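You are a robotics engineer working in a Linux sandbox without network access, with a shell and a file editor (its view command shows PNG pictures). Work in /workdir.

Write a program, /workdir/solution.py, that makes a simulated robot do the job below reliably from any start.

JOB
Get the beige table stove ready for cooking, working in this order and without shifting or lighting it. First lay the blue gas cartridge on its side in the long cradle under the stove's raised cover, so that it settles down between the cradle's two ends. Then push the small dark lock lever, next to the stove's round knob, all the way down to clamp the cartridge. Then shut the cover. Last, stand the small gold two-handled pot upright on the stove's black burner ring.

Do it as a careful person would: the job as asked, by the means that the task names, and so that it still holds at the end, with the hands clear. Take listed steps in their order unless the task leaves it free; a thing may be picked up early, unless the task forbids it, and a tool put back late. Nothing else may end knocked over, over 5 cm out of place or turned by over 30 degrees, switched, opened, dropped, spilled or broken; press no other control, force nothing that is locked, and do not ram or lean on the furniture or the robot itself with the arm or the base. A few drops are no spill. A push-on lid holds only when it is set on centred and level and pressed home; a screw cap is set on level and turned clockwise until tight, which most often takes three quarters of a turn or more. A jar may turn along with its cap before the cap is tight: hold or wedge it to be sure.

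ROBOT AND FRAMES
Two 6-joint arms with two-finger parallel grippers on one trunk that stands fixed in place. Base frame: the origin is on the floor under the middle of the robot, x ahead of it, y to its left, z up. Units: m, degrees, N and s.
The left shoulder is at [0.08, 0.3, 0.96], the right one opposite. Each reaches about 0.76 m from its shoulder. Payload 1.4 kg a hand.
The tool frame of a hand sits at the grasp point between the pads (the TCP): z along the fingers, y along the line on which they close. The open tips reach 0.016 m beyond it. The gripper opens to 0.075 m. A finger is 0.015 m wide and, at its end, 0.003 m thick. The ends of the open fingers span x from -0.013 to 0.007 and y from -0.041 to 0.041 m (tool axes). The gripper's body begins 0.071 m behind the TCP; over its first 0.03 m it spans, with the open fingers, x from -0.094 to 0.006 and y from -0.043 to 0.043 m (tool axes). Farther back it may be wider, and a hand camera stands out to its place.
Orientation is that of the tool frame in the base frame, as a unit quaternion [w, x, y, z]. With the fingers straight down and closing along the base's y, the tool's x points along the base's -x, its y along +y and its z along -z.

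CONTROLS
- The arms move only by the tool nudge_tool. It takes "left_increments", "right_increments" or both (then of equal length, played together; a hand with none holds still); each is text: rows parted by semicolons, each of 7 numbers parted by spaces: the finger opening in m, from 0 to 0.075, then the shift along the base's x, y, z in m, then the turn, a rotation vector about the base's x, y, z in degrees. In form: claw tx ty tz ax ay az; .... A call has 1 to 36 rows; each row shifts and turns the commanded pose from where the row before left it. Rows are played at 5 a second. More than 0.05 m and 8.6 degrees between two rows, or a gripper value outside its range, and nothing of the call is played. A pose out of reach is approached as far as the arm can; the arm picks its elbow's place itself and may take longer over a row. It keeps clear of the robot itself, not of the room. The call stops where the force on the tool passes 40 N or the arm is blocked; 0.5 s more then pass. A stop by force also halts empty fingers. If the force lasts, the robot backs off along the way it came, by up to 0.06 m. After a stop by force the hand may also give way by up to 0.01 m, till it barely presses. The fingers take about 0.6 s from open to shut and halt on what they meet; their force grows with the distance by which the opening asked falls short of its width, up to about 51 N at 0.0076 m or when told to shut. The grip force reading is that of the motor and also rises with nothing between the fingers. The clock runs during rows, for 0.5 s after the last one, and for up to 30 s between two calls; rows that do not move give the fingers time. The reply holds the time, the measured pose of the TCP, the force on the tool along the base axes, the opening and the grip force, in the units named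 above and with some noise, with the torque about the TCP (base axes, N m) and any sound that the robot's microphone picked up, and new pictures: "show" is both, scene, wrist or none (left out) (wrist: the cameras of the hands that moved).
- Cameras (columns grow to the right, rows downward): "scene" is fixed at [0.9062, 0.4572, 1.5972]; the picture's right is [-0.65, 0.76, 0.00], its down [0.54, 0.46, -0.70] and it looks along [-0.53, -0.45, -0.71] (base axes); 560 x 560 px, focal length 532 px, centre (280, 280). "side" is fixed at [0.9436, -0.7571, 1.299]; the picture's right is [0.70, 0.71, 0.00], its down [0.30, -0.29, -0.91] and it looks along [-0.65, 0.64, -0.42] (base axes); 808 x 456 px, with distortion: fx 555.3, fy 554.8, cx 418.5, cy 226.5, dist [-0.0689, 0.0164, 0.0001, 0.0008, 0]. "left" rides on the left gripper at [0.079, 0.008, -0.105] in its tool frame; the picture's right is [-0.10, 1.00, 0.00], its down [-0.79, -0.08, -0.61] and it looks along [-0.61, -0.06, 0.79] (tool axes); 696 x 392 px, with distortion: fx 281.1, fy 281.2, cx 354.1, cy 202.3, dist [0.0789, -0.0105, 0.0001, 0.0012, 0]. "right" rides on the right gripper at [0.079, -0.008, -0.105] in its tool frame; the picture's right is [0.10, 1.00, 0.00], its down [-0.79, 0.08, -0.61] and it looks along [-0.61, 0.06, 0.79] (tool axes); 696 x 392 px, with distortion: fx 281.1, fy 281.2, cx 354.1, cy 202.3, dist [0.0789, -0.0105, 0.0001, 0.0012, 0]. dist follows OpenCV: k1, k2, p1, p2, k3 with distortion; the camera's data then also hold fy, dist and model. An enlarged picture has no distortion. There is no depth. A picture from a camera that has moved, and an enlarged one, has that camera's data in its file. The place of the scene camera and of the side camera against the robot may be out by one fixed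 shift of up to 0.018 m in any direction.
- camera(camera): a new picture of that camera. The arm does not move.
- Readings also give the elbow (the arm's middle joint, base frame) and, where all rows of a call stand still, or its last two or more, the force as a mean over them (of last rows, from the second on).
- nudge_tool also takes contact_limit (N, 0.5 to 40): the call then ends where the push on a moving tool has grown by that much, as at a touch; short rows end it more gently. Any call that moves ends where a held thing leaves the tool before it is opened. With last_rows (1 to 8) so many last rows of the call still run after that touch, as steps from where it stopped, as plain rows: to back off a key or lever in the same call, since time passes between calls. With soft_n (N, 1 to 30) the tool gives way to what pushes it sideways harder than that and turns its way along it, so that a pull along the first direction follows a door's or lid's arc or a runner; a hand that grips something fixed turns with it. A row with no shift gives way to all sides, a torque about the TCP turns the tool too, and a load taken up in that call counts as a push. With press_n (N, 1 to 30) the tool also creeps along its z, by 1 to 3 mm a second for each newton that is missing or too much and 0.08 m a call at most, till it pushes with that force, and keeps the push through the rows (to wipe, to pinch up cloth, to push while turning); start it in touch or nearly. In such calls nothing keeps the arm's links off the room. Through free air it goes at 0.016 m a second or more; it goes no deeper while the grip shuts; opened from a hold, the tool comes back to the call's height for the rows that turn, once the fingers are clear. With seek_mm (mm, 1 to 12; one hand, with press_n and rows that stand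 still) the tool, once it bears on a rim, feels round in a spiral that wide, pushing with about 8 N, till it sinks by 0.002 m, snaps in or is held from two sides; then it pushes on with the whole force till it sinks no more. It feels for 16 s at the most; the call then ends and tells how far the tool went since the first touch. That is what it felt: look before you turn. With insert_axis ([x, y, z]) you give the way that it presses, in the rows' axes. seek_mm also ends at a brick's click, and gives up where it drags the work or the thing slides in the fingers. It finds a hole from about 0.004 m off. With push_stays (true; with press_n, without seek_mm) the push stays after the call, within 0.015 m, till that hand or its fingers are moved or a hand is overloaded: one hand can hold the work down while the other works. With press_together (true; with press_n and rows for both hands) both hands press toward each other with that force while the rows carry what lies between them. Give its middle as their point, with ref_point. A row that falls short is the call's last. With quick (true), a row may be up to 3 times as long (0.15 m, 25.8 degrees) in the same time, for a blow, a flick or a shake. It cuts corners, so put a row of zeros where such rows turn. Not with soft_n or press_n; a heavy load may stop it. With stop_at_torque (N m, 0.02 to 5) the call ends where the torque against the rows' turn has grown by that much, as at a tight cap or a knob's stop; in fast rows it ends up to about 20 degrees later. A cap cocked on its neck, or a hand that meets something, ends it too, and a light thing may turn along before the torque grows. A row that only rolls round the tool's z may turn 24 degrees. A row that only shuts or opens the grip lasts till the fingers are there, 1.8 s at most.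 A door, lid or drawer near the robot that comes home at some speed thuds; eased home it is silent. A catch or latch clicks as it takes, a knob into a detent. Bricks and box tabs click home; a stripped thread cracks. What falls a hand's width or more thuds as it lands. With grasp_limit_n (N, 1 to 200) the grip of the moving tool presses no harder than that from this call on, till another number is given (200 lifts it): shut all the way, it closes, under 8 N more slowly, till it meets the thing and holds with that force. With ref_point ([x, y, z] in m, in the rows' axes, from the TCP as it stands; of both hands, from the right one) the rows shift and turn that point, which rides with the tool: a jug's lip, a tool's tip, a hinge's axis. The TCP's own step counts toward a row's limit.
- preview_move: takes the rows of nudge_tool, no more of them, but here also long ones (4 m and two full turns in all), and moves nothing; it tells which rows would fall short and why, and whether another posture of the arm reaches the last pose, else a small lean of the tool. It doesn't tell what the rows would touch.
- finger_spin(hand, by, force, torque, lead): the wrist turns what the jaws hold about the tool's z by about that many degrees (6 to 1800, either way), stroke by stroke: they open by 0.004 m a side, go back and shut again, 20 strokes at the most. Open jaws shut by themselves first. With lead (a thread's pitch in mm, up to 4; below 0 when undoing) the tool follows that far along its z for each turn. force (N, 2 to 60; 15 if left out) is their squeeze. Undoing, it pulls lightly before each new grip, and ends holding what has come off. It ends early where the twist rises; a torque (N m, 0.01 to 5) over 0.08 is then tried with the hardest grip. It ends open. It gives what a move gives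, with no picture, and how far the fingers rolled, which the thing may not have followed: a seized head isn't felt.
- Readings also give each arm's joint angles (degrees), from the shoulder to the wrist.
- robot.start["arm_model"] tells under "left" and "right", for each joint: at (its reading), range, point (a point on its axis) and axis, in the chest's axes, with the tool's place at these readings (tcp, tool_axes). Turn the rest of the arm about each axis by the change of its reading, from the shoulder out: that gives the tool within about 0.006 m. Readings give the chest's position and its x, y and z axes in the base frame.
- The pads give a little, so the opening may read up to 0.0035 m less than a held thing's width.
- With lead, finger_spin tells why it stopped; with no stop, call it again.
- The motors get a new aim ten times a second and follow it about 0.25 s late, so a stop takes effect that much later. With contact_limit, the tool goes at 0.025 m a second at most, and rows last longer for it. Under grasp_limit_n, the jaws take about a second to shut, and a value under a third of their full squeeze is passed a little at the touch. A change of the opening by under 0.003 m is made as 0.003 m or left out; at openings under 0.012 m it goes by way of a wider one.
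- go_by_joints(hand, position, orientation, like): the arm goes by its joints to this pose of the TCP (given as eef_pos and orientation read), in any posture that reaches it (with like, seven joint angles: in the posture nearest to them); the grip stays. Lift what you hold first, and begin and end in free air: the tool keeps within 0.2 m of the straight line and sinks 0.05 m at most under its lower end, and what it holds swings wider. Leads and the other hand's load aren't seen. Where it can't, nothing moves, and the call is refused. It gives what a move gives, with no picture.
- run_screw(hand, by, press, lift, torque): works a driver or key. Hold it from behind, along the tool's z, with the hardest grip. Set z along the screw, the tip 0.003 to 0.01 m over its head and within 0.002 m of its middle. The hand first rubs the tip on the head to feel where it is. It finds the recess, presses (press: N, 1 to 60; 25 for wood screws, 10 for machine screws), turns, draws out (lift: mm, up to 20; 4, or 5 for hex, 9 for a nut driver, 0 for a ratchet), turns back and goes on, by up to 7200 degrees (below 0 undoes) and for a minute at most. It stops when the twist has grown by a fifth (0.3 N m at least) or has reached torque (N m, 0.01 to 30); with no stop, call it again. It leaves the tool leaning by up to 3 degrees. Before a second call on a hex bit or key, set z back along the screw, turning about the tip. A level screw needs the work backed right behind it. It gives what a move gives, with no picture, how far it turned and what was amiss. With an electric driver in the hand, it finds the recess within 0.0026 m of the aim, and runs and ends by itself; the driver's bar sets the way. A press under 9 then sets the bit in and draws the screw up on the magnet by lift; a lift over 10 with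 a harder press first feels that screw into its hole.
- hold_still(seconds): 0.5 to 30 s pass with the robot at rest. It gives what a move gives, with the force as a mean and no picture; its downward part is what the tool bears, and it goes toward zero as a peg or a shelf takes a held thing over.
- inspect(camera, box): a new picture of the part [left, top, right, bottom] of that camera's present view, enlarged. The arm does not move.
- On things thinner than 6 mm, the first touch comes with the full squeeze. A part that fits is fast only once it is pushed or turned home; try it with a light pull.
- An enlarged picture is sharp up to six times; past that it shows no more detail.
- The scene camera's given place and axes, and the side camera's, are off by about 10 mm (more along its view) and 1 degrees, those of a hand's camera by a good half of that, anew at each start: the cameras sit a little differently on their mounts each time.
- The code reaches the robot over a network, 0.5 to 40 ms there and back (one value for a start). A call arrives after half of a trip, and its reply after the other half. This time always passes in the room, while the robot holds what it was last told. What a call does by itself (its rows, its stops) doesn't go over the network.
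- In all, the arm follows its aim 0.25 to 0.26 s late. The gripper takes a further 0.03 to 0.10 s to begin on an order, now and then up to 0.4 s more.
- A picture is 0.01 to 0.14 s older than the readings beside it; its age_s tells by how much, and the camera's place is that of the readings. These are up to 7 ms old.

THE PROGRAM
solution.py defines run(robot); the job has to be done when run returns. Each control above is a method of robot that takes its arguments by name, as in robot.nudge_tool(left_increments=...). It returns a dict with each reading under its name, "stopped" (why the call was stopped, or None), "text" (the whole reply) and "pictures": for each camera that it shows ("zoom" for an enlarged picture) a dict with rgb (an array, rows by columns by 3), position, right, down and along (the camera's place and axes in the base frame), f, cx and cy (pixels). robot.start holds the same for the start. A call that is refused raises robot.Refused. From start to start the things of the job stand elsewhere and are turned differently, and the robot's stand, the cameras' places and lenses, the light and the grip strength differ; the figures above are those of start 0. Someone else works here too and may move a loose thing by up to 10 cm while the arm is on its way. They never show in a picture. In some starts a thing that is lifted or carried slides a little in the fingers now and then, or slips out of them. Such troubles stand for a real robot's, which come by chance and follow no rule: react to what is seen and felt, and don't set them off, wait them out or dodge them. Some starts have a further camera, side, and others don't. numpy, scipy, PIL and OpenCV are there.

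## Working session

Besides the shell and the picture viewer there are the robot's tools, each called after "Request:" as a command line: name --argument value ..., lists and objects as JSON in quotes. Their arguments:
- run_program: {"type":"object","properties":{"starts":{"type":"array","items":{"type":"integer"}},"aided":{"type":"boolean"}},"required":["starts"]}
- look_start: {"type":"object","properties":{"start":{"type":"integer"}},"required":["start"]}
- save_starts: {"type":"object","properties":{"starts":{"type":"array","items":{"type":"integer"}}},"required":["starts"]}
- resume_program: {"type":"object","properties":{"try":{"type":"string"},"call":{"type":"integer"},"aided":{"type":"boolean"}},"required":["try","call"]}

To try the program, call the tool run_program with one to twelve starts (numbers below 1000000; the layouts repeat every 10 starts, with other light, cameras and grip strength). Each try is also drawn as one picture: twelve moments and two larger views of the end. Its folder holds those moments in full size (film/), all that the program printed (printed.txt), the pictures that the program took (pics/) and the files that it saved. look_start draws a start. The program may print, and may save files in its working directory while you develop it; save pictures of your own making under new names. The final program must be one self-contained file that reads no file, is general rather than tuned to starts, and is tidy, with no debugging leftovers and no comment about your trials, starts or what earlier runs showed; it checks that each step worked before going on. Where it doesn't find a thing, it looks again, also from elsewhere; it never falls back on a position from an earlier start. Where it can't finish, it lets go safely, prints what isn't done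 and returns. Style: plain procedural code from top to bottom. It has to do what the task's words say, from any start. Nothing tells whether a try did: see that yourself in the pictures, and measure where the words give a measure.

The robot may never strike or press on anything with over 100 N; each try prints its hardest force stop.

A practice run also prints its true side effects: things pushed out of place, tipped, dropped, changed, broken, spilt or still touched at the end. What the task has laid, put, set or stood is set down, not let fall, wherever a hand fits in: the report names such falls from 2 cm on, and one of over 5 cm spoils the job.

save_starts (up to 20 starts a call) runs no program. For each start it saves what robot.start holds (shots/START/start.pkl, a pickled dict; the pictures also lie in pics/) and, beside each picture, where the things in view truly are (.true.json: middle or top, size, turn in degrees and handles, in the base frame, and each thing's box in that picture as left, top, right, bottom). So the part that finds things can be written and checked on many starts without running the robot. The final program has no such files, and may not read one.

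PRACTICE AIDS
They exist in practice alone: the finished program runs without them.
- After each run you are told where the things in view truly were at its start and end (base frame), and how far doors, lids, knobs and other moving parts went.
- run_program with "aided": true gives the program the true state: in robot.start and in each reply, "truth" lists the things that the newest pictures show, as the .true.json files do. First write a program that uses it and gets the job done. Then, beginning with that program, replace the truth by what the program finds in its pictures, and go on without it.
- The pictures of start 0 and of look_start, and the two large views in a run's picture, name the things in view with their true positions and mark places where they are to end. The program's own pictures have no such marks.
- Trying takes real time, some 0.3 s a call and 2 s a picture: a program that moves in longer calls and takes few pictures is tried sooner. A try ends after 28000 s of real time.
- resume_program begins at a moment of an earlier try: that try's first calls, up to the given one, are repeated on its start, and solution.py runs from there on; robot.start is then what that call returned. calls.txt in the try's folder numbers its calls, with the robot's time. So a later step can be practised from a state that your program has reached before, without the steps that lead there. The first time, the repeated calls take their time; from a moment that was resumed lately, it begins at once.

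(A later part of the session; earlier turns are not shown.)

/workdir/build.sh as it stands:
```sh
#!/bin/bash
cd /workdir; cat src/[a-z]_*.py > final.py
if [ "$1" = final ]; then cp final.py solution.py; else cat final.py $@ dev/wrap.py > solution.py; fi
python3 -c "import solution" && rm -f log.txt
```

Request:
run_program --starts '[64458,10113,51237,84]'

```text
start 64458: the program ran to its end; ended at 305 s after 149 calls; force stops 0; side effects: none; picture: runs/037_start64458/film.png
truly, at the start (base frame, m): gas cartridge middle [0.485, -0.345, 0.813], turned -174.0 degrees; cartridge bay top [0.483, -0.115, 0.796], turned -90.0 degrees; cartridge lock lever middle [0.325, -0.084, 0.834], slid to 0.0 (shut 0.0, open 0.028); cartridge cover middle [0.472, -0.203, 0.891], turned to 115.0 degrees (shut 0.0, open 115.0); small pot middle [0.394, 0.486, 0.818], turned -81.0 degrees; table stove ring top [0.472, 0.05, 0.895], turned -90.0 degrees; table stove middle [0.472, 0.002, 0.837], turned -90.0 degrees; steel rice bowl middle [0.645, 0.435, 0.808], turned -90.0 degrees; floor fan vanes middle [0.062, -0.736, 0.99], turned to 0.0 degrees (shut 0.0, open 180.0); rice measure middle [0.64, 0.57, 0.815], turned -90.0 degrees; rice cooker cook key middle [0.747, 0.48, 0.842], slid to -0.0 (shut 0.0, open 0.002); egg middle [0.696, -0.634, 0.803], turned -4.0 degrees; lettuce leaf middle [0.691, -0.485, 0.787], turned -10.0 degrees; table stove gas inlet middle [0.376, -0.115, 0.829], slid to -0.0 (shut 0.0, open 0.009); egg middle [0.696, -0.684, 0.803], turned -4.0 degrees; egg tray middle [0.69, -0.69, 0.791], turned -90.0 degrees
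truly, at the end (base frame, m): gas cartridge middle [0.47, -0.116, 0.829], turned -90.0 degrees; cartridge bay top [0.483, -0.115, 0.796], turned -90.0 degrees; cartridge lock lever middle [0.325, -0.084, 0.806], slid to 0.0277 (shut 0.0, open 0.028); cartridge cover middle [0.472, -0.122, 0.87], turned to -0.0 degrees (shut 0.0, open 115.0); small pot middle [0.467, 0.053, 0.933], turned -81.0 degrees; table stove ring top [0.472, 0.05, 0.895], turned -90.0 degrees; table stove knob middle [0.329, -0.13, 0.822], turned to 0.0 degrees (shut 0.0, open 150.0); table stove gas inlet middle [0.372, -0.115, 0.829], slid to 0.0037 (shut 0.0, open 0.009); floor fan vanes middle [0.062, -0.736, 0.99], turned to 0.0 degrees (shut 0.0, open 180.0); table stove middle [0.472, 0.003, 0.837], turned -90.0 degrees
truly, parts that move: cartridge lock lever slides from 0 (shut) to 28 (open) mm: 0 at the start, 0 to 28 on the way, 27.7 at the end; cartridge cover turns from 0 (shut) to 115 (open) degrees: 115 at the start, -0 to 115 on the way, -0 at the end; floor fan vanes turns from 0 (shut) to 180 (open) degrees: 0 at the start, 0 to 0 on the way, 0 at the end; rice cooker cook key slides from 0 (shut) to 2 (open) mm: -0 at the start, -0 to -0 on the way, -0 at the end; table stove gas inlet slides from 0 (shut) to 9 (open) mm: -0 at the start, -0 to 3.9 on the way, 3.7 at the end; table stove knob turns from 0 (shut) to 150 (open) degrees: 0 at the start, 0 to 0 on the way, 0 at the end; cartridge clamp plate slides from 0 (shut) to 28 (open) mm: 0 at the start, 0 to 28 on the way, 27.7 at the end
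The stove is ready for cooking.

start 10113: the program ran to its end; ended at 323 s after 161 calls; force stops 0; side effects: none; picture: runs/037_start10113/film.png
truly, at the start (base frame, m): gas cartridge middle [0.525, -0.275, 0.813], turned -48.0 degrees; cartridge bay top [0.533, -0.115, 0.796], turned -90.0 degrees; cartridge lock lever middle [0.375, -0.084, 0.834], slid to 0.0 (shut 0.0, open 0.028); cartridge cover middle [0.522, -0.203, 0.891], turned to 115.0 degrees (shut 0.0, open 115.0); small pot middle [0.489, 0.442, 0.818], turned 159.0 degrees; table stove ring top [0.522, 0.05, 0.895], turned -90.0 degrees; table stove knob middle [0.378, -0.13, 0.822], turned to 0.0 degrees (shut 0.0, open 150.0); table stove gas inlet middle [0.426, -0.115, 0.829], slid to -0.0 (shut 0.0, open 0.009); table stove middle [0.522, 0.002, 0.837], turned -90.0 degrees; cartridge clamp plate middle [0.644, -0.115, 0.825], slid to 0.0 (shut 0.0, open 0.028); steel rice bowl middle [0.695, 0.435, 0.808], turned -90.0 degrees; lettuce leaf middle [0.74, -0.38, 0.79], turned -10.0 degrees; chilli pouch middle [0.73, -0.19, 0.79], turned 0.0 degrees; kelp pouch middle [0.73, -0.19, 0.783], turned 0.0 degrees; basket middle [0.74, -0.435, 0.8], turned -90.0 degrees; lettuce leaf middle [0.741, -0.485, 0.787], turned -10.0 degrees
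truly, at the end (base frame, m): gas cartridge middle [0.52, -0.115, 0.829], turned -90.0 degrees; cartridge bay top [0.533, -0.115, 0.796], turned -90.0 degrees; cartridge lock lever middle [0.375, -0.084, 0.806], slid to 0.0277 (shut 0.0, open 0.028); cartridge cover middle [0.522, -0.122, 0.87], turned to -0.0 degrees (shut 0.0, open 115.0); small pot middle [0.519, 0.055, 0.933], turned 112.0 degrees; table stove ring top [0.522, 0.05, 0.895], turned -90.0 degrees; table stove knob middle [0.378, -0.13, 0.822], turned to 0.0 degrees (shut 0.0, open 150.0); table stove gas inlet middle [0.422, -0.115, 0.829], slid to 0.0037 (shut 0.0, open 0.009); floor fan vanes middle [0.112, -0.736, 0.99], turned to 0.0 degrees (shut 0.0, open 180.0)
truly, parts that move: cartridge lock lever slides from 0 (shut) to 28 (open) mm: 0 at the start, 0 to 28 on the way, 27.7 at the end; cartridge cover turns from 0 (shut) to 115 (open) degrees: 115 at the start, -0 to 115 on the way, -0 at the end; table stove knob turns from 0 (shut) to 150 (open) degrees: 0 at the start, 0 to 0 on the way, 0 at the end; table stove gas inlet slides from 0 (shut) to 9 (open) mm: -0 at the start, -0 to 3.9 on the way, 3.7 at the end; cartridge clamp plate slides from 0 (shut) to 28 (open) mm: 0 at the start, 0 to 28 on the way, 27.7 at the end; floor fan vanes turns from 0 (shut) to 180 (open) degrees: 0 at the start, 0 to 0 on the way, 0 at the end; rice cooker cook key slides from 0 (shut) to 2 (open) mm: -0 at the start, -0 to -0 on the way, -0 at the end
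The stove is ready for cooking.

start 51237: the program ran to its end; ended at 311 s after 155 calls; force stops 0; side effects: none; picture: runs/037_start51237/film.png
truly, at the start (base frame, m): gas cartridge middle [0.471, -0.29, 0.813], turned 125.0 degrees; cartridge bay top [0.483, -0.115, 0.796], turned -90.0 degrees; cartridge lock lever middle [0.325, -0.084, 0.834], slid to 0.0 (shut 0.0, open 0.028); cartridge cover middle [0.472, -0.203, 0.891], turned to 115.0 degrees (shut 0.0, open 115.0); small pot middle [0.384, 0.359, 0.818], turned 91.0 degrees; table stove ring top [0.472, 0.05, 0.895], turned -90.0 degrees; table stove knob middle [0.328, -0.13, 0.822], turned to 0.0 degrees (shut 0.0, open 150.0); table stove gas inlet middle [0.376, -0.115, 0.829], slid to -0.0 (shut 0.0, open 0.009); cartridge clamp plate middle [0.594, -0.115, 0.825], slid to 0.0 (shut 0.0, open 0.028); table stove middle [0.472, 0.002, 0.837], turned -90.0 degrees; steel rice bowl middle [0.645, 0.435, 0.808], turned -90.0 degrees; lettuce leaf middle [0.69, -0.38, 0.79], turned -10.0 degrees; chilli pouch middle [0.68, -0.19, 0.79], turned 0.0 degrees; kelp pouch middle [0.68, -0.19, 0.783], turned 0.0 degrees; basket middle [0.69, -0.435, 0.8], turned -90.0 degrees; rice measure middle [0.64, 0.57, 0.815], turned -90.0 degrees
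truly, at the end (base frame, m): gas cartridge middle [0.47, -0.117, 0.829], turned -90.0 degrees; cartridge lock lever middle [0.325, -0.084, 0.806], slid to 0.0277 (shut 0.0, open 0.028); cartridge cover middle [0.472, -0.122, 0.87], turned to -0.0 degrees (shut 0.0, open 115.0); small pot middle [0.466, 0.057, 0.933], turned 88.0 degrees; table stove ring top [0.472, 0.05, 0.895], turned -90.0 degrees; table stove knob middle [0.329, -0.13, 0.822], turned to 0.0 degrees (shut 0.0, open 150.0); table stove gas inlet middle [0.372, -0.115, 0.829], slid to 0.0037 (shut 0.0, open 0.009); cartridge clamp plate middle [0.566, -0.115, 0.825], slid to 0.0277 (shut 0.0, open 0.028); table stove middle [0.472, 0.003, 0.837], turned -90.0 degrees
truly, parts that move: cartridge lock lever slides from 0 (shut) to 28 (open) mm: 0 at the start, 0 to 28 on the way, 27.7 at the end; cartridge cover turns from 0 (shut) to 115 (open) degrees: 115 at the start, -0 to 115 on the way, -0 at the end; table stove knob turns from 0 (shut) to 150 (open) degrees: 0 at the start, 0 to 0 on the way, 0 at the end; table stove gas inlet slides from 0 (shut) to 9 (open) mm: -0 at the start, -0 to 3.9 on the way, 3.7 at the end; cartridge clamp plate slides from 0 (shut) to 28 (open) mm: 0 at the start, 0 to 28 on the way, 27.7 at the end; floor fan vanes turns from 0 (shut) to 180 (open) degrees: 0 at the start, 0 to 0 on the way, 0 at the end; rice cooker cook key slides from 0 (shut) to 2 (open) mm: -0 at the start, -0 to -0 on the way, -0 at the end
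The stove is ready for cooking.

start 84: the program ran to its end; ended at 386 s after 193 calls; force stops 0; side effects: none; picture: runs/037_start84/film.png
truly, at the start (base frame, m): gas cartridge middle [0.559, -0.223, 0.813], turned 49.0 degrees; cartridge bay top [0.533, -0.065, 0.796], turned -90.0 degrees; cartridge lock lever middle [0.375, -0.034, 0.834], slid to 0.0 (shut 0.0, open 0.028); cartridge cover middle [0.522, -0.153, 0.891], turned to 115.0 degrees (shut 0.0, open 115.0); small pot middle [0.516, 0.417, 0.818], turned -3.0 degrees; table stove ring top [0.522, 0.1, 0.895], turned -90.0 degrees; table stove knob middle [0.378, -0.08, 0.822], turned to 0.0 degrees (shut 0.0, open 150.0); table stove gas inlet middle [0.426, -0.065, 0.829], slid to -0.0 (shut 0.0, open 0.009); table stove middle [0.522, 0.052, 0.837], turned -90.0 degrees; cartridge clamp plate middle [0.644, -0.065, 0.825], slid to 0.0 (shut 0.0, open 0.028); lettuce leaf middle [0.74, -0.33, 0.79], turned -10.0 degrees; steel rice bowl middle [0.695, 0.485, 0.808], turned -90.0 degrees; basket middle [0.74, -0.385, 0.8], turned -90.0 degrees; lettuce leaf middle [0.741, -0.435, 0.787], turned -10.0 degrees; chilli pouch middle [0.73, -0.14, 0.79], turned 0.0 degrees; kelp pouch middle [0.73, -0.14, 0.783], turned 0.0 degrees
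truly, at the end (base frame, m): gas cartridge middle [0.52, -0.066, 0.829], turned -90.0 degrees; cartridge bay top [0.533, -0.065, 0.796], turned -90.0 degrees; cartridge lock lever middle [0.375, -0.034, 0.806], slid to 0.0277 (shut 0.0, open 0.028); cartridge cover middle [0.522, -0.072, 0.87], turned to -0.0 degrees (shut 0.0, open 115.0); small pot middle [0.517, 0.104, 0.933], turned 16.0 degrees; table stove ring top [0.522, 0.1, 0.895], turned -90.0 degrees; table stove knob middle [0.379, -0.08, 0.822], turned to 0.0 degrees (shut 0.0, open 150.0); floor fan vanes middle [0.112, -0.686, 0.99], turned to 0.0 degrees (shut 0.0, open 180.0); table stove gas inlet middle [0.422, -0.065, 0.829], slid to 0.0037 (shut 0.0, open 0.009); table stove middle [0.522, 0.053, 0.837], turned -90.0 degrees
truly, parts that move: cartridge lock lever slides from 0 (shut) to 28 (open) mm: 0 at the start, 0 to 28 on the way, 27.7 at the end; cartridge cover turns from 0 (shut) to 115 (open) degrees: 115 at the start, -0 to 115 on the way, -0 at the end; table stove knob turns from 0 (shut) to 150 (open) degrees: 0 at the start, 0 to 0 on the way, 0 at the end; table stove gas inlet slides from 0 (shut) to 9 (open) mm: -0 at the start, -0 to 3.9 on the way, 3.7 at the end; cartridge clamp plate slides from 0 (shut) to 28 (open) mm: 0 at the start, 0 to 28 on the way, 27.7 at the end; floor fan vanes turns from 0 (shut) to 180 (open) degrees: 0 at the start, 0 to 0 on the way, 0 at the end; rice cooker cook key slides from 0 (shut) to 2 (open) mm: -0 at the start, -0 to -0 on the way, -0 at the end; rice cooker lid turns from 0 (shut) to 100 (open) degrees: -0 at the start, -0 to -0 on the way, -0 at the end
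Trouble: the cartridge slipped out of the fingers.
Trouble: the pot has moved.
The stove is ready for cooking.
```

```bash
cd /workdir && for d in runs/037_*; do echo $(basename $d) $(grep -A1 "place_pot(travel)" $d/log.txt | grep look | sed -E 's/.*score/s/; s/twist.*//') "|" $(sed -n '/place_pot(travel)/,$p' $d/log.txt | grep "follow score" | awk '{print $4"/"$8}'); done; rm -rf src_bak6; cp -r src src_bak6; ./build.sh final && cmp solution.py final.py && awk 'length>120' solution.py | wc -l; md5sum solution.py
```

```text
037_start10113 s 0.53 seen 901 odd 3.3 | 0.57/1.3 0.57/0.9 0.54/1.1 0.55/0.7 0.54/1.0 0.54/0.8
037_start51237 s 0.55 seen 739 odd 2.1 | 0.60/0.9 0.60/0.6 0.51/0.6 0.51/0.4 0.56/0.7 0.52/1.1
037_start64458 s 0.53 seen 882 odd 3.5 | 0.57/1.8 0.57/0.9 0.49/0.8 0.47/0.7 0.50/0.6 0.50/0.7
037_start84 s 0.59 seen 849 odd 2.7 s 0.58 seen 861 odd 0.4 | 0.23/2.0 0.22/3.0 0.61/0.5 0.58/1.3 0.55/1.2 0.55/1.0 0.59/0.6 0.55/1.1
0
831e238180b0fd70fa99bd8d28c5e04c  solution.py
```

Request:
run_program --starts '[203410,318771,425092,537643,649204,751865,863426,974987,186548,298109]'

```text
start 203410: the program ran to its end; ended at 308 s after 162 calls; force stops 0; side effects: none; picture: runs/038_start203410/film.png
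truly, at the start (base frame, m): gas cartridge middle [0.541, -0.336, 0.813], turned 86.0 degrees; cartridge bay top [0.533, -0.115, 0.796], turned -90.0 degrees; cartridge lock lever middle [0.375, -0.084, 0.834], slid to 0.0 (shut 0.0, open 0.028); cartridge cover middle [0.522, -0.203, 0.891], turned to 115.0 degrees (shut 0.0, open 115.0); small pot middle [0.465, 0.363, 0.818], turned -13.0 degrees; table stove ring top [0.522, 0.05, 0.895], turned -90.0 degrees; floor fan vanes middle [0.112, -0.736, 0.99], turned to 0.0 degrees (shut 0.0, open 180.0); table stove middle [0.522, 0.002, 0.837], turned -90.0 degrees; steel rice bowl middle [0.695, 0.435, 0.808], turned -90.0 degrees; rice measure middle [0.69, 0.57, 0.815], turned -90.0 degrees; table stove gas inlet middle [0.426, -0.115, 0.829], slid to -0.0 (shut 0.0, open 0.009); table stove knob middle [0.378, -0.13, 0.822], turned to 0.0 degrees (shut 0.0, open 150.0); rice cooker cook key middle [0.797, 0.48, 0.842], slid to -0.0 (shut 0.0, open 0.002)
truly, at the end (base frame, m): gas cartridge middle [0.521, -0.116, 0.829], turned -90.0 degrees; cartridge bay top [0.533, -0.115, 0.796], turned -90.0 degrees; cartridge lock lever middle [0.375, -0.084, 0.806], slid to 0.0277 (shut 0.0, open 0.028); cartridge cover middle [0.522, -0.122, 0.87], turned to -0.0 degrees (shut 0.0, open 115.0); small pot middle [0.519, 0.049, 0.933], turned 23.0 degrees; table stove ring top [0.522, 0.05, 0.895], turned -90.0 degrees; table stove knob middle [0.379, -0.13, 0.822], turned to 0.0 degrees (shut 0.0, open 150.0); table stove gas inlet middle [0.422, -0.115, 0.829], slid to 0.0037 (shut 0.0, open 0.009); floor fan vanes middle [0.112, -0.736, 0.99], turned to 0.0 degrees (shut 0.0, open 180.0)
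truly, parts that move: cartridge lock lever slides from 0 (shut) to 28 (open) mm: 0 at the start, 0 to 28 on the way, 27.7 at the end; cartridge cover turns from 0 (shut) to 115 (open) degrees: 115 at the start, -0 to 115 on the way, -0 at the end; floor fan vanes turns from 0 (shut) to 180 (open) degrees: 0 at the start, 0 to 0 on the way, 0 at the end; table stove gas inlet slides from 0 (shut) to 9 (open) mm: -0 at the start, -0 to 3.9 on the way, 3.7 at the end; table stove knob turns from 0 (shut) to 150 (open) degrees: 0 at the start, 0 to 0 on the way, 0 at the end; rice cooker cook key slides from 0 (shut) to 2 (open) mm: -0 at the start, -0 to -0 on the way, -0 at the end; cartridge clamp plate slides from 0 (shut) to 28 (open) mm: 0 at the start, 0 to 28 on the way, 27.7 at the end
The stove is ready for cooking.

start 318771: the program ran to its end; ended at 287 s after 152 calls; force stops 0; side effects: none; picture: runs/038_start318771/film.png
truly, at the start (base frame, m): gas cartridge middle [0.452, -0.247, 0.813], turned -101.0 degrees; cartridge bay top [0.433, -0.065, 0.796], turned -90.0 degrees; cartridge lock lever middle [0.275, -0.034, 0.834], slid to 0.0 (shut 0.0, open 0.028); cartridge cover middle [0.422, -0.153, 0.891], turned to 115.0 degrees (shut 0.0, open 115.0); small pot middle [0.396, 0.389, 0.818], turned -15.0 degrees; table stove ring top [0.422, 0.1, 0.895], turned -90.0 degrees; table stove middle [0.422, 0.052, 0.837], turned -90.0 degrees; table stove gas inlet middle [0.326, -0.065, 0.829], slid to -0.0 (shut 0.0, open 0.009); lettuce leaf middle [0.64, -0.33, 0.79], turned -10.0 degrees; table stove knob middle [0.278, -0.08, 0.822], turned to 0.0 degrees (shut 0.0, open 150.0); basket middle [0.64, -0.385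, 0.8], turned -90.0 degrees; cartridge clamp plate middle [0.544, -0.065, 0.825], slid to 0.0 (shut 0.0, open 0.028); steel rice bowl middle [0.595, 0.485, 0.808], turned -90.0 degrees; lettuce leaf middle [0.641, -0.435, 0.787], turned -10.0 degrees; chilli pouch middle [0.63, -0.14, 0.79], turned 0.0 degrees; kelp pouch middle [0.63, -0.14, 0.783], turned 0.0 degrees
truly, at the end (base frame, m): gas cartridge middle [0.421, -0.065, 0.829], turned -90.0 degrees; cartridge bay top [0.433, -0.065, 0.796], turned -90.0 degrees; cartridge lock lever middle [0.275, -0.034, 0.806], slid to 0.0277 (shut 0.0, open 0.028); cartridge cover middle [0.422, -0.072, 0.87], turned to -0.0 degrees (shut 0.0, open 115.0); small pot middle [0.42, 0.103, 0.933], turned 5.0 degrees; table stove ring top [0.422, 0.1, 0.895], turned -90.0 degrees; table stove knob middle [0.279, -0.08, 0.822], turned to 0.0 degrees (shut 0.0, open 150.0); table stove middle [0.422, 0.052, 0.837], turned -90.0 degrees; table stove gas inlet middle [0.322, -0.065, 0.829], slid to 0.0037 (shut 0.0, open 0.009); steel rice bowl middle [0.595, 0.485, 0.808], turned -90.0 degrees; cartridge clamp plate middle [0.516, -0.065, 0.825], slid to 0.0277 (shut 0.0, open 0.028); lettuce leaf middle [0.64, -0.33, 0.79], turned -10.0 degrees; basket middle [0.64, -0.385, 0.8], turned -90.0 degrees; lettuce leaf middle [0.641, -0.435, 0.787], turned -10.0 degrees; floor fan vanes middle [0.012, -0.686, 0.99], turned to 0.0 degrees (shut 0.0, open 180.0)
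truly, parts that move: cartridge lock lever slides from 0 (shut) to 28 (open) mm: 0 at the start, 0 to 28 on the way, 27.7 at the end; cartridge cover turns from 0 (shut) to 115 (open) degrees: 115 at the start, -0 to 115 on the way, -0 at the end; table stove gas inlet slides from 0 (shut) to 9 (open) mm: -0 at the start, -0 to 3.9 on the way, 3.7 at the end; table stove knob turns from 0 (shut) to 150 (open) degrees: 0 at the start, 0 to 0 on the way, 0 at the end; cartridge clamp plate slides from 0 (shut) to 28 (open) mm: 0 at the start, 0 to 28 on the way, 27.7 at the end; floor fan vanes turns from 0 (shut) to 180 (open) degrees: 0 at the start, 0 to 0 on the way, 0 at the end; rice cooker cook key slides from 0 (shut) to 2 (open) mm: -0 at the start, -0 to -0 on the way, -0 at the end; rice cooker lid turns from 0 (shut) to 100 (open) degrees: -0 at the start, -0 to -0 on the way, -0 at the end
Trouble: the pot slipped out of the fingers.
The stove is ready for cooking.

start 425092: the program ran to its end; ended at 270 s after 138 calls; force stops 0; side effects: none; picture: runs/038_start425092/film.png
truly, at the start (base frame, m): gas cartridge middle [0.5, -0.33, 0.813], turned 125.0 degrees; cartridge bay top [0.483, -0.115, 0.796], turned -90.0 degrees; cartridge lock lever middle [0.325, -0.084, 0.834], slid to 0.0 (shut 0.0, open 0.028); cartridge cover middle [0.472, -0.203, 0.891], turned to 115.0 degrees (shut 0.0, open 115.0); small pot middle [0.449, 0.32, 0.818], turned -116.0 degrees; table stove ring top [0.472, 0.05, 0.895], turned -90.0 degrees; table stove middle [0.472, 0.002, 0.837], turned -90.0 degrees; steel rice bowl middle [0.645, 0.435, 0.808], turned -90.0 degrees; floor fan vanes middle [0.062, -0.736, 0.99], turned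 to 0.0 degrees (shut 0.0, open 180.0); rice measure middle [0.64, 0.57, 0.815], turned -90.0 degrees; egg middle [0.696, -0.634, 0.803], turned -4.0 degrees; lettuce leaf middle [0.691, -0.485, 0.787], turned -10.0 degrees; table stove gas inlet middle [0.376, -0.115, 0.829], slid to -0.0 (shut 0.0, open 0.009); egg middle [0.696, -0.684, 0.803], turned -4.0 degrees; egg tray middle [0.69, -0.69, 0.791], turned -90.0 degrees; basket middle [0.69, -0.435, 0.8], turned -90.0 degrees
truly, at the end (base frame, m): gas cartridge middle [0.47, -0.116, 0.829], turned 90.0 degrees; cartridge bay top [0.483, -0.115, 0.796], turned -90.0 degrees; cartridge lock lever middle [0.325, -0.084, 0.806], slid to 0.0277 (shut 0.0, open 0.028); cartridge cover middle [0.472, -0.122, 0.87], turned to -0.0 degrees (shut 0.0, open 115.0); small pot middle [0.467, 0.053, 0.933], turned -147.0 degrees; table stove ring top [0.472, 0.05, 0.895], turned -90.0 degrees; table stove knob middle [0.329, -0.13, 0.822], turned to 0.0 degrees (shut 0.0, open 150.0); table stove gas inlet middle [0.372, -0.115, 0.829], slid to 0.0037 (shut 0.0, open 0.009); cartridge clamp plate middle [0.566, -0.115, 0.825], slid to 0.0277 (shut 0.0, open 0.028); table stove middle [0.472, 0.003, 0.837], turned -90.0 degrees; steel rice bowl middle [0.645, 0.435, 0.808], turned -90.0 degrees
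truly, parts that move: cartridge lock lever slides from 0 (shut) to 28 (open) mm: 0 at the start, 0 to 28 on the way, 27.7 at the end; cartridge cover turns from 0 (shut) to 115 (open) degrees: 115 at the start, -0 to 115 on the way, -0 at the end; floor fan vanes turns from 0 (shut) to 180 (open) degrees: 0 at the start, 0 to 0 on the way, 0 at the end; table stove gas inlet slides from 0 (shut) to 9 (open) mm: -0 at the start, -0 to 3.9 on the way, 3.7 at the end; table stove knob turns from 0 (shut) to 150 (open) degrees: 0 at the start, 0 to 0 on the way, 0 at the end; cartridge clamp plate slides from 0 (shut) to 28 (open) mm: 0 at the start, 0 to 28 on the way, 27.7 at the end; rice cooker cook key slides from 0 (shut) to 2 (open) mm: -0 at the start, -0 to -0 on the way, -0 at the end
Trouble: the cartridge has moved.
The stove is ready for cooking.

start 537643: the program ran to its end; ended at 402 s after 209 calls; force stops 0; side effects: none; picture: runs/038_start537643/film.png
truly, at the start (base frame, m): gas cartridge middle [0.525, -0.275, 0.813], turned -48.0 degrees; cartridge bay top [0.533, -0.115, 0.796], turned -90.0 degrees; cartridge lock lever middle [0.375, -0.084, 0.834], slid to 0.0 (shut 0.0, open 0.028); cartridge cover middle [0.522, -0.203, 0.891], turned to 115.0 degrees (shut 0.0, open 115.0); small pot middle [0.489, 0.442, 0.818], turned 159.0 degrees; table stove ring top [0.522, 0.05, 0.895], turned -90.0 degrees; table stove knob middle [0.378, -0.13, 0.822], turned to 0.0 degrees (shut 0.0, open 150.0); table stove gas inlet middle [0.426, -0.115, 0.829], slid to -0.0 (shut 0.0, open 0.009); table stove middle [0.522, 0.002, 0.837], turned -90.0 degrees; cartridge clamp plate middle [0.644, -0.115, 0.825], slid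 to 0.0 (shut 0.0, open 0.028); steel rice bowl middle [0.695, 0.435, 0.808], turned -90.0 degrees; lettuce leaf middle [0.74, -0.38, 0.79], turned -10.0 degrees; chilli pouch middle [0.73, -0.19, 0.79], turned 0.0 degrees; kelp pouch middle [0.73, -0.19, 0.783], turned 0.0 degrees; basket middle [0.74, -0.435, 0.8], turned -90.0 degrees; lettuce leaf middle [0.741, -0.485, 0.787], turned -10.0 degrees
truly, at the end (base frame, m): gas cartridge middle [0.52, -0.115, 0.829], turned -90.0 degrees; cartridge bay top [0.533, -0.115, 0.796], turned -90.0 degrees; cartridge lock lever middle [0.375, -0.084, 0.806], slid to 0.0277 (shut 0.0, open 0.028); cartridge cover middle [0.522, -0.122, 0.87], turned to -0.0 degrees (shut 0.0, open 115.0); small pot middle [0.519, 0.055, 0.933], turned 111.0 degrees; table stove ring top [0.522, 0.05, 0.895], turned -90.0 degrees; table stove knob middle [0.378, -0.13, 0.822], turned to 0.0 degrees (shut 0.0, open 150.0); table stove gas inlet middle [0.422, -0.115, 0.829], slid to 0.0037 (shut 0.0, open 0.009)
truly, parts that move: cartridge lock lever slides from 0 (shut) to 28 (open) mm: 0 at the start, 0 to 28 on the way, 27.7 at the end; cartridge cover turns from 0 (shut) to 115 (open) degrees: 115 at the start, -0 to 115 on the way, -0 at the end; table stove knob turns from 0 (shut) to 150 (open) degrees: 0 at the start, 0 to 0 on the way, 0 at the end; table stove gas inlet slides from 0 (shut) to 9 (open) mm: -0 at the start, -0 to 3.9 on the way, 3.7 at the end; cartridge clamp plate slides from 0 (shut) to 28 (open) mm: 0 at the start, 0 to 28 on the way, 27.7 at the end; rice cooker cook key slides from 0 (shut) to 2 (open) mm: -0 at the start, -0 to -0 on the way, -0 at the end; floor fan vanes turns from 0 (shut) to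 180 (open) degrees: 0 at the start, 0 to 0 on the way, 0 at the end
Trouble: the pot slipped out of the fingers.
Trouble: the pot slipped out of the fingers.
The stove is ready for cooking.

start 649204: the program ran to its end; ended at 306 s after 160 calls; force stops 0; side effects: none; picture: runs/038_start649204/film.png
truly, at the start (base frame, m): gas cartridge middle [0.559, -0.223, 0.813], turned 49.0 degrees; cartridge bay top [0.533, -0.065, 0.796], turned -90.0 degrees; cartridge lock lever middle [0.375, -0.034, 0.834], slid to 0.0 (shut 0.0, open 0.028); cartridge cover middle [0.522, -0.153, 0.891], turned to 115.0 degrees (shut 0.0, open 115.0); small pot middle [0.516, 0.417, 0.818], turned -3.0 degrees; table stove ring top [0.522, 0.1, 0.895], turned -90.0 degrees; table stove knob middle [0.378, -0.08, 0.822], turned to 0.0 degrees (shut 0.0, open 150.0); table stove gas inlet middle [0.426, -0.065, 0.829], slid to -0.0 (shut 0.0, open 0.009); table stove middle [0.522, 0.052, 0.837], turned -90.0 degrees; cartridge clamp plate middle [0.644, -0.065, 0.825], slid to 0.0 (shut 0.0, open 0.028); lettuce leaf middle [0.74, -0.33, 0.79], turned -10.0 degrees; steel rice bowl middle [0.695, 0.485, 0.808], turned -90.0 degrees; basket middle [0.74, -0.385, 0.8], turned -90.0 degrees; chilli pouch middle [0.73, -0.14, 0.79], turned 0.0 degrees; kelp pouch middle [0.73, -0.14, 0.783], turned 0.0 degrees; rice measure middle [0.69, 0.62, 0.815], turned -90.0 degrees
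truly, at the end (base frame, m): gas cartridge middle [0.52, -0.066, 0.829], turned -90.0 degrees; cartridge lock lever middle [0.375, -0.034, 0.806], slid to 0.0277 (shut 0.0, open 0.028); cartridge cover middle [0.522, -0.072, 0.87], turned to -0.0 degrees (shut 0.0, open 115.0); small pot middle [0.521, 0.101, 0.933], turned -1.0 degrees; table stove ring top [0.522, 0.1, 0.895], turned -90.0 degrees; table stove knob middle [0.379, -0.08, 0.822], turned to 0.0 degrees (shut 0.0, open 150.0); table stove gas inlet middle [0.422, -0.065, 0.829], slid to 0.0037 (shut 0.0, open 0.009); table stove middle [0.522, 0.053, 0.837], turned -90.0 degrees
truly, parts that move: cartridge lock lever slides from 0 (shut) to 28 (open) mm: 0 at the start, 0 to 28 on the way, 27.7 at the end; cartridge cover turns from 0 (shut) to 115 (open) degrees: 115 at the start, -0 to 115 on the way, -0 at the end; table stove knob turns from 0 (shut) to 150 (open) degrees: 0 at the start, 0 to 0 on the way, 0 at the end; table stove gas inlet slides from 0 (shut) to 9 (open) mm: -0 at the start, -0 to 3.9 on the way, 3.7 at the end; cartridge clamp plate slides from 0 (shut) to 28 (open) mm: 0 at the start, 0 to 28 on the way, 27.7 at the end; spinner basket turns from 0 (shut) to 360 (open) degrees: 0 at the start, 0 to 0 on the way, 0 at the end; rice cooker cook key slides from 0 (shut) to 2 (open) mm: -0 at the start, -0 to -0 on the way, -0 at the end; rice cooker lid turns from 0 (shut) to 100 (open) degrees: -0 at the start, -0 to -0 on the way, -0 at the end
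The stove is ready for cooking.

start 751865: the program ran to its end; ended at 299 s after 156 calls; force stops 0; side effects: none; picture: runs/038_start751865/film.png
truly, at the start (base frame, m): gas cartridge middle [0.503, -0.29, 0.813], turned -130.0 degrees; cartridge bay top [0.533, -0.115, 0.796], turned -90.0 degrees; cartridge lock lever middle [0.375, -0.084, 0.834], slid to 0.0 (shut 0.0, open 0.028); cartridge cover middle [0.522, -0.203, 0.891], turned to 115.0 degrees (shut 0.0, open 115.0); small pot middle [0.459, 0.349, 0.818], turned 163.0 degrees; table stove ring top [0.522, 0.05, 0.895], turned -90.0 degrees; floor fan vanes middle [0.112, -0.736, 0.99], turned to 0.0 degrees (shut 0.0, open 180.0); table stove middle [0.522, 0.002, 0.837], turned -90.0 degrees; steel rice bowl middle [0.695, 0.435, 0.808], turned -90.0 degrees; rice measure middle [0.69, 0.57, 0.815], turned -90.0 degrees; table stove gas inlet middle [0.426, -0.115, 0.829], slid to -0.0 (shut 0.0, open 0.009); table stove knob middle [0.378, -0.13, 0.822], turned to 0.0 degrees (shut 0.0, open 150.0)
truly, at the end (base frame, m): gas cartridge middle [0.52, -0.115, 0.829], turned -90.0 degrees; cartridge lock lever middle [0.375, -0.084, 0.806], slid to 0.0277 (shut 0.0, open 0.028); cartridge cover middle [0.522, -0.122, 0.87], turned to -0.0 degrees (shut 0.0, open 115.0); small pot middle [0.517, 0.049, 0.933], turned -161.0 degrees; table stove ring top [0.522, 0.05, 0.895], turned -90.0 degrees; table stove knob middle [0.379, -0.13, 0.822], turned to 0.0 degrees (shut 0.0, open 150.0); table stove gas inlet middle [0.422, -0.115, 0.829], slid to 0.0037 (shut 0.0, open 0.009)
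truly, parts that move: cartridge lock lever slides from 0 (shut) to 28 (open) mm: 0 at the start, 0 to 28 on the way, 27.7 at the end; cartridge cover turns from 0 (shut) to 115 (open) degrees: 115 at the start, -0 to 115 on the way, -0 at the end; floor fan vanes turns from 0 (shut) to 180 (open) degrees: 0 at the start, 0 to 0 on the way, 0 at the end; table stove gas inlet slides from 0 (shut) to 9 (open) mm: -0 at the start, -0 to 3.9 on the way, 3.7 at the end; table stove knob turns from 0 (shut) to 150 (open) degrees: 0 at the start, 0 to 0 on the way, 0 at the end; cartridge clamp plate slides from 0 (shut) to 28 (open) mm: 0 at the start, 0 to 28 on the way, 27.7 at the end; rice cooker cook key slides from 0 (shut) to 2 (open) mm: -0 at the start, -0 to -0 on the way, -0 at the end
The stove is ready for cooking.

start 863426: the program ran to its end; ended at 298 s after 161 calls; force stops 0; side effects: none; picture: runs/038_start863426/film.png
truly, at the start (base frame, m): gas cartridge middle [0.492, -0.264, 0.813], turned -102.0 degrees; cartridge bay top [0.483, -0.115, 0.796], turned -90.0 degrees; cartridge lock lever middle [0.325, -0.084, 0.834], slid to 0.0 (shut 0.0, open 0.028); cartridge cover middle [0.472, -0.203, 0.891], turned to 115.0 degrees (shut 0.0, open 115.0); small pot middle [0.44, 0.447, 0.818], turned 81.0 degrees; table stove ring top [0.472, 0.05, 0.895], turned -90.0 degrees; table stove knob middle [0.328, -0.13, 0.822], turned to 0.0 degrees (shut 0.0, open 150.0); table stove gas inlet middle [0.376, -0.115, 0.829], slid to -0.0 (shut 0.0, open 0.009); cartridge clamp plate middle [0.594, -0.115, 0.825], slid to 0.0 (shut 0.0, open 0.028); table stove middle [0.472, 0.002, 0.837], turned -90.0 degrees; steel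 rice bowl middle [0.645, 0.435, 0.808], turned -90.0 degrees; lettuce leaf middle [0.69, -0.38, 0.79], turned -10.0 degrees; chilli pouch middle [0.68, -0.19, 0.79], turned 0.0 degrees; kelp pouch middle [0.68, -0.19, 0.783], turned 0.0 degrees; basket middle [0.69, -0.435, 0.8], turned -90.0 degrees; lettuce leaf middle [0.691, -0.485, 0.787], turned -10.0 degrees
truly, at the end (base frame, m): gas cartridge middle [0.47, -0.116, 0.829], turned -90.0 degrees; cartridge bay top [0.483, -0.115, 0.796], turned -90.0 degrees; cartridge lock lever middle [0.325, -0.084, 0.806], slid to 0.0277 (shut 0.0, open 0.028); cartridge cover middle [0.472, -0.122, 0.87], turned to -0.0 degrees (shut 0.0, open 115.0); small pot middle [0.467, 0.05, 0.933], turned 25.0 degrees; table stove ring top [0.472, 0.05, 0.895], turned -90.0 degrees; table stove knob middle [0.329, -0.13, 0.822], turned to 0.0 degrees (shut 0.0, open 150.0); table stove gas inlet middle [0.372, -0.115, 0.829], slid to 0.0037 (shut 0.0, open 0.009); table stove middle [0.472, 0.002, 0.837], turned -90.0 degrees; cartridge clamp plate middle [0.566, -0.115, 0.825], slid to 0.0277 (shut 0.0, open 0.028)
truly, parts that move: cartridge lock lever slides from 0 (shut) to 28 (open) mm: 0 at the start, 0 to 28 on the way, 27.7 at the end; cartridge cover turns from 0 (shut) to 115 (open) degrees: 115 at the start, -0 to 115 on the way, -0 at the end; table stove knob turns from 0 (shut) to 150 (open) degrees: 0 at the start, 0 to 0 on the way, 0 at the end; table stove gas inlet slides from 0 (shut) to 9 (open) mm: -0 at the start, -0 to 3.9 on the way, 3.7 at the end; cartridge clamp plate slides from 0 (shut) to 28 (open) mm: 0 at the start, 0 to 28 on the way, 27.7 at the end; floor fan vanes turns from 0 (shut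) to 180 (open) degrees: 0 at the start, 0 to 0 on the way, 0 at the end; rice cooker cook key slides from 0 (shut) to 2 (open) mm: -0 at the start, -0 to -0 on the way, -0 at the end
The stove is ready for cooking.

start 974987: the program ran to its end; ended at 303 s after 157 calls; force stops 0; side effects: none; picture: runs/038_start974987/film.png
truly, at the start (base frame, m): gas cartridge middle [0.471, -0.29, 0.813], turned 125.0 degrees; cartridge bay top [0.483, -0.115, 0.796], turned -90.0 degrees; cartridge lock lever middle [0.325, -0.084, 0.834], slid to 0.0 (shut 0.0, open 0.028); cartridge cover middle [0.472, -0.203, 0.891], turned to 115.0 degrees (shut 0.0, open 115.0); small pot middle [0.384, 0.359, 0.818], turned 91.0 degrees; table stove ring top [0.472, 0.05, 0.895], turned -90.0 degrees; table stove knob middle [0.328, -0.13, 0.822], turned to 0.0 degrees (shut 0.0, open 150.0); table stove gas inlet middle [0.376, -0.115, 0.829], slid to -0.0 (shut 0.0, open 0.009); cartridge clamp plate middle [0.594, -0.115, 0.825], slid to 0.0 (shut 0.0, open 0.028); table stove middle [0.472, 0.002, 0.837], turned -90.0 degrees; steel rice bowl middle [0.645, 0.435, 0.808], turned -90.0 degrees; lettuce leaf middle [0.69, -0.38, 0.79], turned -10.0 degrees; chilli pouch middle [0.68, -0.19, 0.79], turned 0.0 degrees; kelp pouch middle [0.68, -0.19, 0.783], turned 0.0 degrees; basket middle [0.69, -0.435, 0.8], turned -90.0 degrees; lettuce leaf middle [0.691, -0.485, 0.787], turned -10.0 degrees
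truly, at the end (base frame, m): gas cartridge middle [0.47, -0.117, 0.829], turned -90.0 degrees; cartridge bay top [0.483, -0.115, 0.796], turned -90.0 degrees; cartridge lock lever middle [0.325, -0.084, 0.806], slid to 0.0277 (shut 0.0, open 0.028); cartridge cover middle [0.472, -0.122, 0.87], turned to -0.0 degrees (shut 0.0, open 115.0); small pot middle [0.468, 0.054, 0.933], turned 86.0 degrees; table stove ring top [0.472, 0.05, 0.895], turned -90.0 degrees; table stove knob middle [0.329, -0.13, 0.822], turned to 0.0 degrees (shut 0.0, open 150.0); table stove gas inlet middle [0.372, -0.115, 0.829], slid to 0.0037 (shut 0.0, open 0.009); floor fan vanes middle [0.062, -0.736, 0.99], turned to 0.0 degrees (shut 0.0, open 180.0); table stove middle [0.472, 0.003, 0.837], turned -90.0 degrees
truly, parts that move: cartridge lock lever slides from 0 (shut) to 28 (open) mm: 0 at the start, 0 to 28 on the way, 27.7 at the end; cartridge cover turns from 0 (shut) to 115 (open) degrees: 115 at the start, -0 to 115 on the way, -0 at the end; table stove knob turns from 0 (shut) to 150 (open) degrees: 0 at the start, 0 to 0 on the way, 0 at the end; table stove gas inlet slides from 0 (shut) to 9 (open) mm: -0 at the start, -0 to 3.9 on the way, 3.7 at the end; cartridge clamp plate slides from 0 (shut) to 28 (open) mm: 0 at the start, 0 to 28 on the way, 27.7 at the end; floor fan vanes turns from 0 (shut) to 180 (open) degrees: 0 at the start, 0 to 0 on the way, 0 at the end; rice cooker cook key slides from 0 (shut) to 2 (open) mm: -0 at the start, -0 to -0 on the way, -0 at the end
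The stove is ready for cooking.

start 186548: the program ran to its end; ended at 304 s after 161 calls; force stops 0; side effects: none; picture: runs/038_start186548/film.png
truly, at the start (base frame, m): gas cartridge middle [0.485, -0.345, 0.813], turned -174.0 degrees; cartridge bay top [0.483, -0.115, 0.796], turned -90.0 degrees; cartridge lock lever middle [0.325, -0.084, 0.834], slid to 0.0 (shut 0.0, open 0.028); cartridge cover middle [0.472, -0.203, 0.891], turned to 115.0 degrees (shut 0.0, open 115.0); small pot middle [0.394, 0.486, 0.818], turned -81.0 degrees; table stove ring top [0.472, 0.05, 0.895], turned -90.0 degrees; table stove middle [0.472, 0.002, 0.837], turned -90.0 degrees; steel rice bowl middle [0.645, 0.435, 0.808], turned -90.0 degrees; floor fan vanes middle [0.062, -0.736, 0.99], turned to 0.0 degrees (shut 0.0, open 180.0); rice measure middle [0.64, 0.57, 0.815], turned -90.0 degrees; rice cooker cook key middle [0.747, 0.48, 0.842], slid to -0.0 (shut 0.0, open 0.002); egg middle [0.696, -0.634, 0.803], turned -4.0 degrees; lettuce leaf middle [0.691, -0.485, 0.787], turned -10.0 degrees; table stove gas inlet middle [0.376, -0.115, 0.829], slid to -0.0 (shut 0.0, open 0.009); egg middle [0.696, -0.684, 0.803], turned -4.0 degrees; egg tray middle [0.69, -0.69, 0.791], turned -90.0 degrees
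truly, at the end (base frame, m): gas cartridge middle [0.47, -0.109, 0.829], turned -90.0 degrees; cartridge lock lever middle [0.325, -0.084, 0.806], slid to 0.0277 (shut 0.0, open 0.028); cartridge cover middle [0.472, -0.122, 0.87], turned to -0.0 degrees (shut 0.0, open 115.0); small pot middle [0.466, 0.057, 0.933], turned -83.0 degrees; table stove ring top [0.472, 0.05, 0.895], turned -90.0 degrees; table stove knob middle [0.329, -0.13, 0.822], turned to 0.0 degrees (shut 0.0, open 150.0); table stove gas inlet middle [0.372, -0.115, 0.829], slid to 0.0037 (shut 0.0, open 0.009); table stove middle [0.472, 0.003, 0.837], turned -90.0 degrees; steel rice bowl middle [0.645, 0.435, 0.808], turned -90.0 degrees
truly, parts that move: cartridge lock lever slides from 0 (shut) to 28 (open) mm: 0 at the start, 0 to 28 on the way, 27.7 at the end; cartridge cover turns from 0 (shut) to 115 (open) degrees: 115 at the start, -0 to 115 on the way, -0 at the end; floor fan vanes turns from 0 (shut) to 180 (open) degrees: 0 at the start, 0 to 0 on the way, 0 at the end; rice cooker cook key slides from 0 (shut) to 2 (open) mm: -0 at the start, -0 to -0 on the way, -0 at the end; table stove gas inlet slides from 0 (shut) to 9 (open) mm: -0 at the start, -0 to 3.9 on the way, 3.7 at the end; table stove knob turns from 0 (shut) to 150 (open) degrees: 0 at the start, 0 to 0 on the way, 0 at the end; cartridge clamp plate slides from 0 (shut) to 28 (open) mm: 0 at the start, 0 to 28 on the way, 27.7 at the end
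The stove is ready for cooking.

start 298109: the program ran to its end; ended at 286 s after 154 calls; force stops 0; side effects: none; picture: runs/038_start298109/film.png
truly, at the start (base frame, m): gas cartridge middle [0.434, -0.301, 0.813], turned -136.0 degrees; cartridge bay top [0.483, -0.115, 0.796], turned -90.0 degrees; cartridge lock lever middle [0.325, -0.084, 0.834], slid to 0.0 (shut 0.0, open 0.028); cartridge cover middle [0.472, -0.203, 0.891], turned to 115.0 degrees (shut 0.0, open 115.0); small pot middle [0.415, 0.331, 0.818], turned -147.0 degrees; table stove ring top [0.472, 0.05, 0.895], turned -90.0 degrees; table stove knob middle [0.328, -0.13, 0.822], turned to 0.0 degrees (shut 0.0, open 150.0); table stove gas inlet middle [0.376, -0.115, 0.829], slid to -0.0 (shut 0.0, open 0.009); cartridge clamp plate middle [0.594, -0.115, 0.825], slid to 0.0 (shut 0.0, open 0.028); table stove middle [0.472, 0.002, 0.837], turned -90.0 degrees; steel rice bowl middle [0.645, 0.435, 0.808], turned -90.0 degrees; lettuce leaf middle [0.69, -0.38, 0.79], turned -10.0 degrees; chilli pouch middle [0.68, -0.19, 0.79], turned 0.0 degrees; kelp pouch middle [0.68, -0.19, 0.783], turned 0.0 degrees; basket middle [0.69, -0.435, 0.8], turned -90.0 degrees; lettuce leaf middle [0.691, -0.485, 0.787], turned -10.0 degrees
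truly, at the end (base frame, m): gas cartridge middle [0.47, -0.116, 0.829], turned -90.0 degrees; cartridge lock lever middle [0.325, -0.084, 0.806], slid to 0.0277 (shut 0.0, open 0.028); cartridge cover middle [0.472, -0.122, 0.87], turned to -0.0 degrees (shut 0.0, open 115.0); small pot middle [0.469, 0.05, 0.933], turned -165.0 degrees; table stove ring top [0.472, 0.05, 0.895], turned -90.0 degrees; table stove knob middle [0.328, -0.13, 0.822], turned to 0.0 degrees (shut 0.0, open 150.0); table stove gas inlet middle [0.372, -0.115, 0.829], slid to 0.0037 (shut 0.0, open 0.009); cartridge clamp plate middle [0.566, -0.115, 0.825], slid to 0.0277 (shut 0.0, open 0.028); table stove middle [0.472, 0.003, 0.837], turned -90.0 degrees
truly, parts that move: cartridge lock lever slides from 0 (shut) to 28 (open) mm: 0 at the start, 0 to 28 on the way, 27.7 at the end; cartridge cover turns from 0 (shut) to 115 (open) degrees: 115 at the start, -0 to 115 on the way, -0 at the end; table stove knob turns from 0 (shut) to 150 (open) degrees: 0 at the start, 0 to 0 on the way, 0 at the end; table stove gas inlet slides from 0 (shut) to 9 (open) mm: -0 at the start, -0 to 3.9 on the way, 3.7 at the end; cartridge clamp plate slides from 0 (shut) to 28 (open) mm: 0 at the start, 0 to 28 on the way, 27.7 at the end; floor fan vanes turns from 0 (shut) to 180 (open) degrees: 0 at the start, 0 to 0 on the way, 0 at the end; rice cooker cook key slides from 0 (shut) to 2 (open) mm: -0 at the start, -0 to -0 on the way, -0 at the end
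The stove is ready for cooking.
```

```bash
cd /workdir && md5sum solution.py final.py && wc -l solution.py && ls runs | tail -15 && ls runs/038_start425092 runs/038_start425092/pics | tail -40
```

```text
831e238180b0fd70fa99bd8d28c5e04c  solution.py
831e238180b0fd70fa99bd8d28c5e04c  final.py
1560 solution.py
036_start64458
037_start10113
037_start51237
037_start64458
037_start84
038_start186548
038_start203410
038_start298109
038_start318771
038_start425092
038_start537643
038_start649204
038_start751865
038_start863426
038_start974987
072_right.json
072_right.png
078_right.json
078_right.png
082_right.json
082_right.png
085_right.json
085_right.png
096_right.json
096_right.png
099_right.json
099_right.png
102_right.json
102_right.png
106_right.json
106_right.png
119_right.json
119_right.png
123_left.json
123_left.png
125_scene.json
125_scene.png
127_left.json
127_left.png
130_left.json
130_left.png
136_left.json
136_left.png
139_left.json
139_left.png
146_left.json
146_left.png
148_left.json
148_left.png
151_left.json
151_left.png
154_left.json
154_left.png
163_left.json
163_left.png
```

```bash
cd /workdir && for d in runs/038_*; do echo "== $d"; cat $d/printed.txt | tail -15; done
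```

```text
== runs/038_start186548
The stove is ready for cooking.
== runs/038_start203410
The stove is ready for cooking.
== runs/038_start298109
The stove is ready for cooking.
== runs/038_start318771
Trouble: the pot slipped out of the fingers.
The stove is ready for cooking.
== runs/038_start425092
Trouble: the cartridge has moved.
The stove is ready for cooking.
== runs/038_start537643
Trouble: the pot slipped out of the fingers.
Trouble: the pot slipped out of the fingers.
The stove is ready for cooking.
== runs/038_start649204
The stove is ready for cooking.
== runs/038_start751865
The stove is ready for cooking.
== runs/038_start863426
The stove is ready for cooking.
== runs/038_start974987
The stove is ready for cooking.
```

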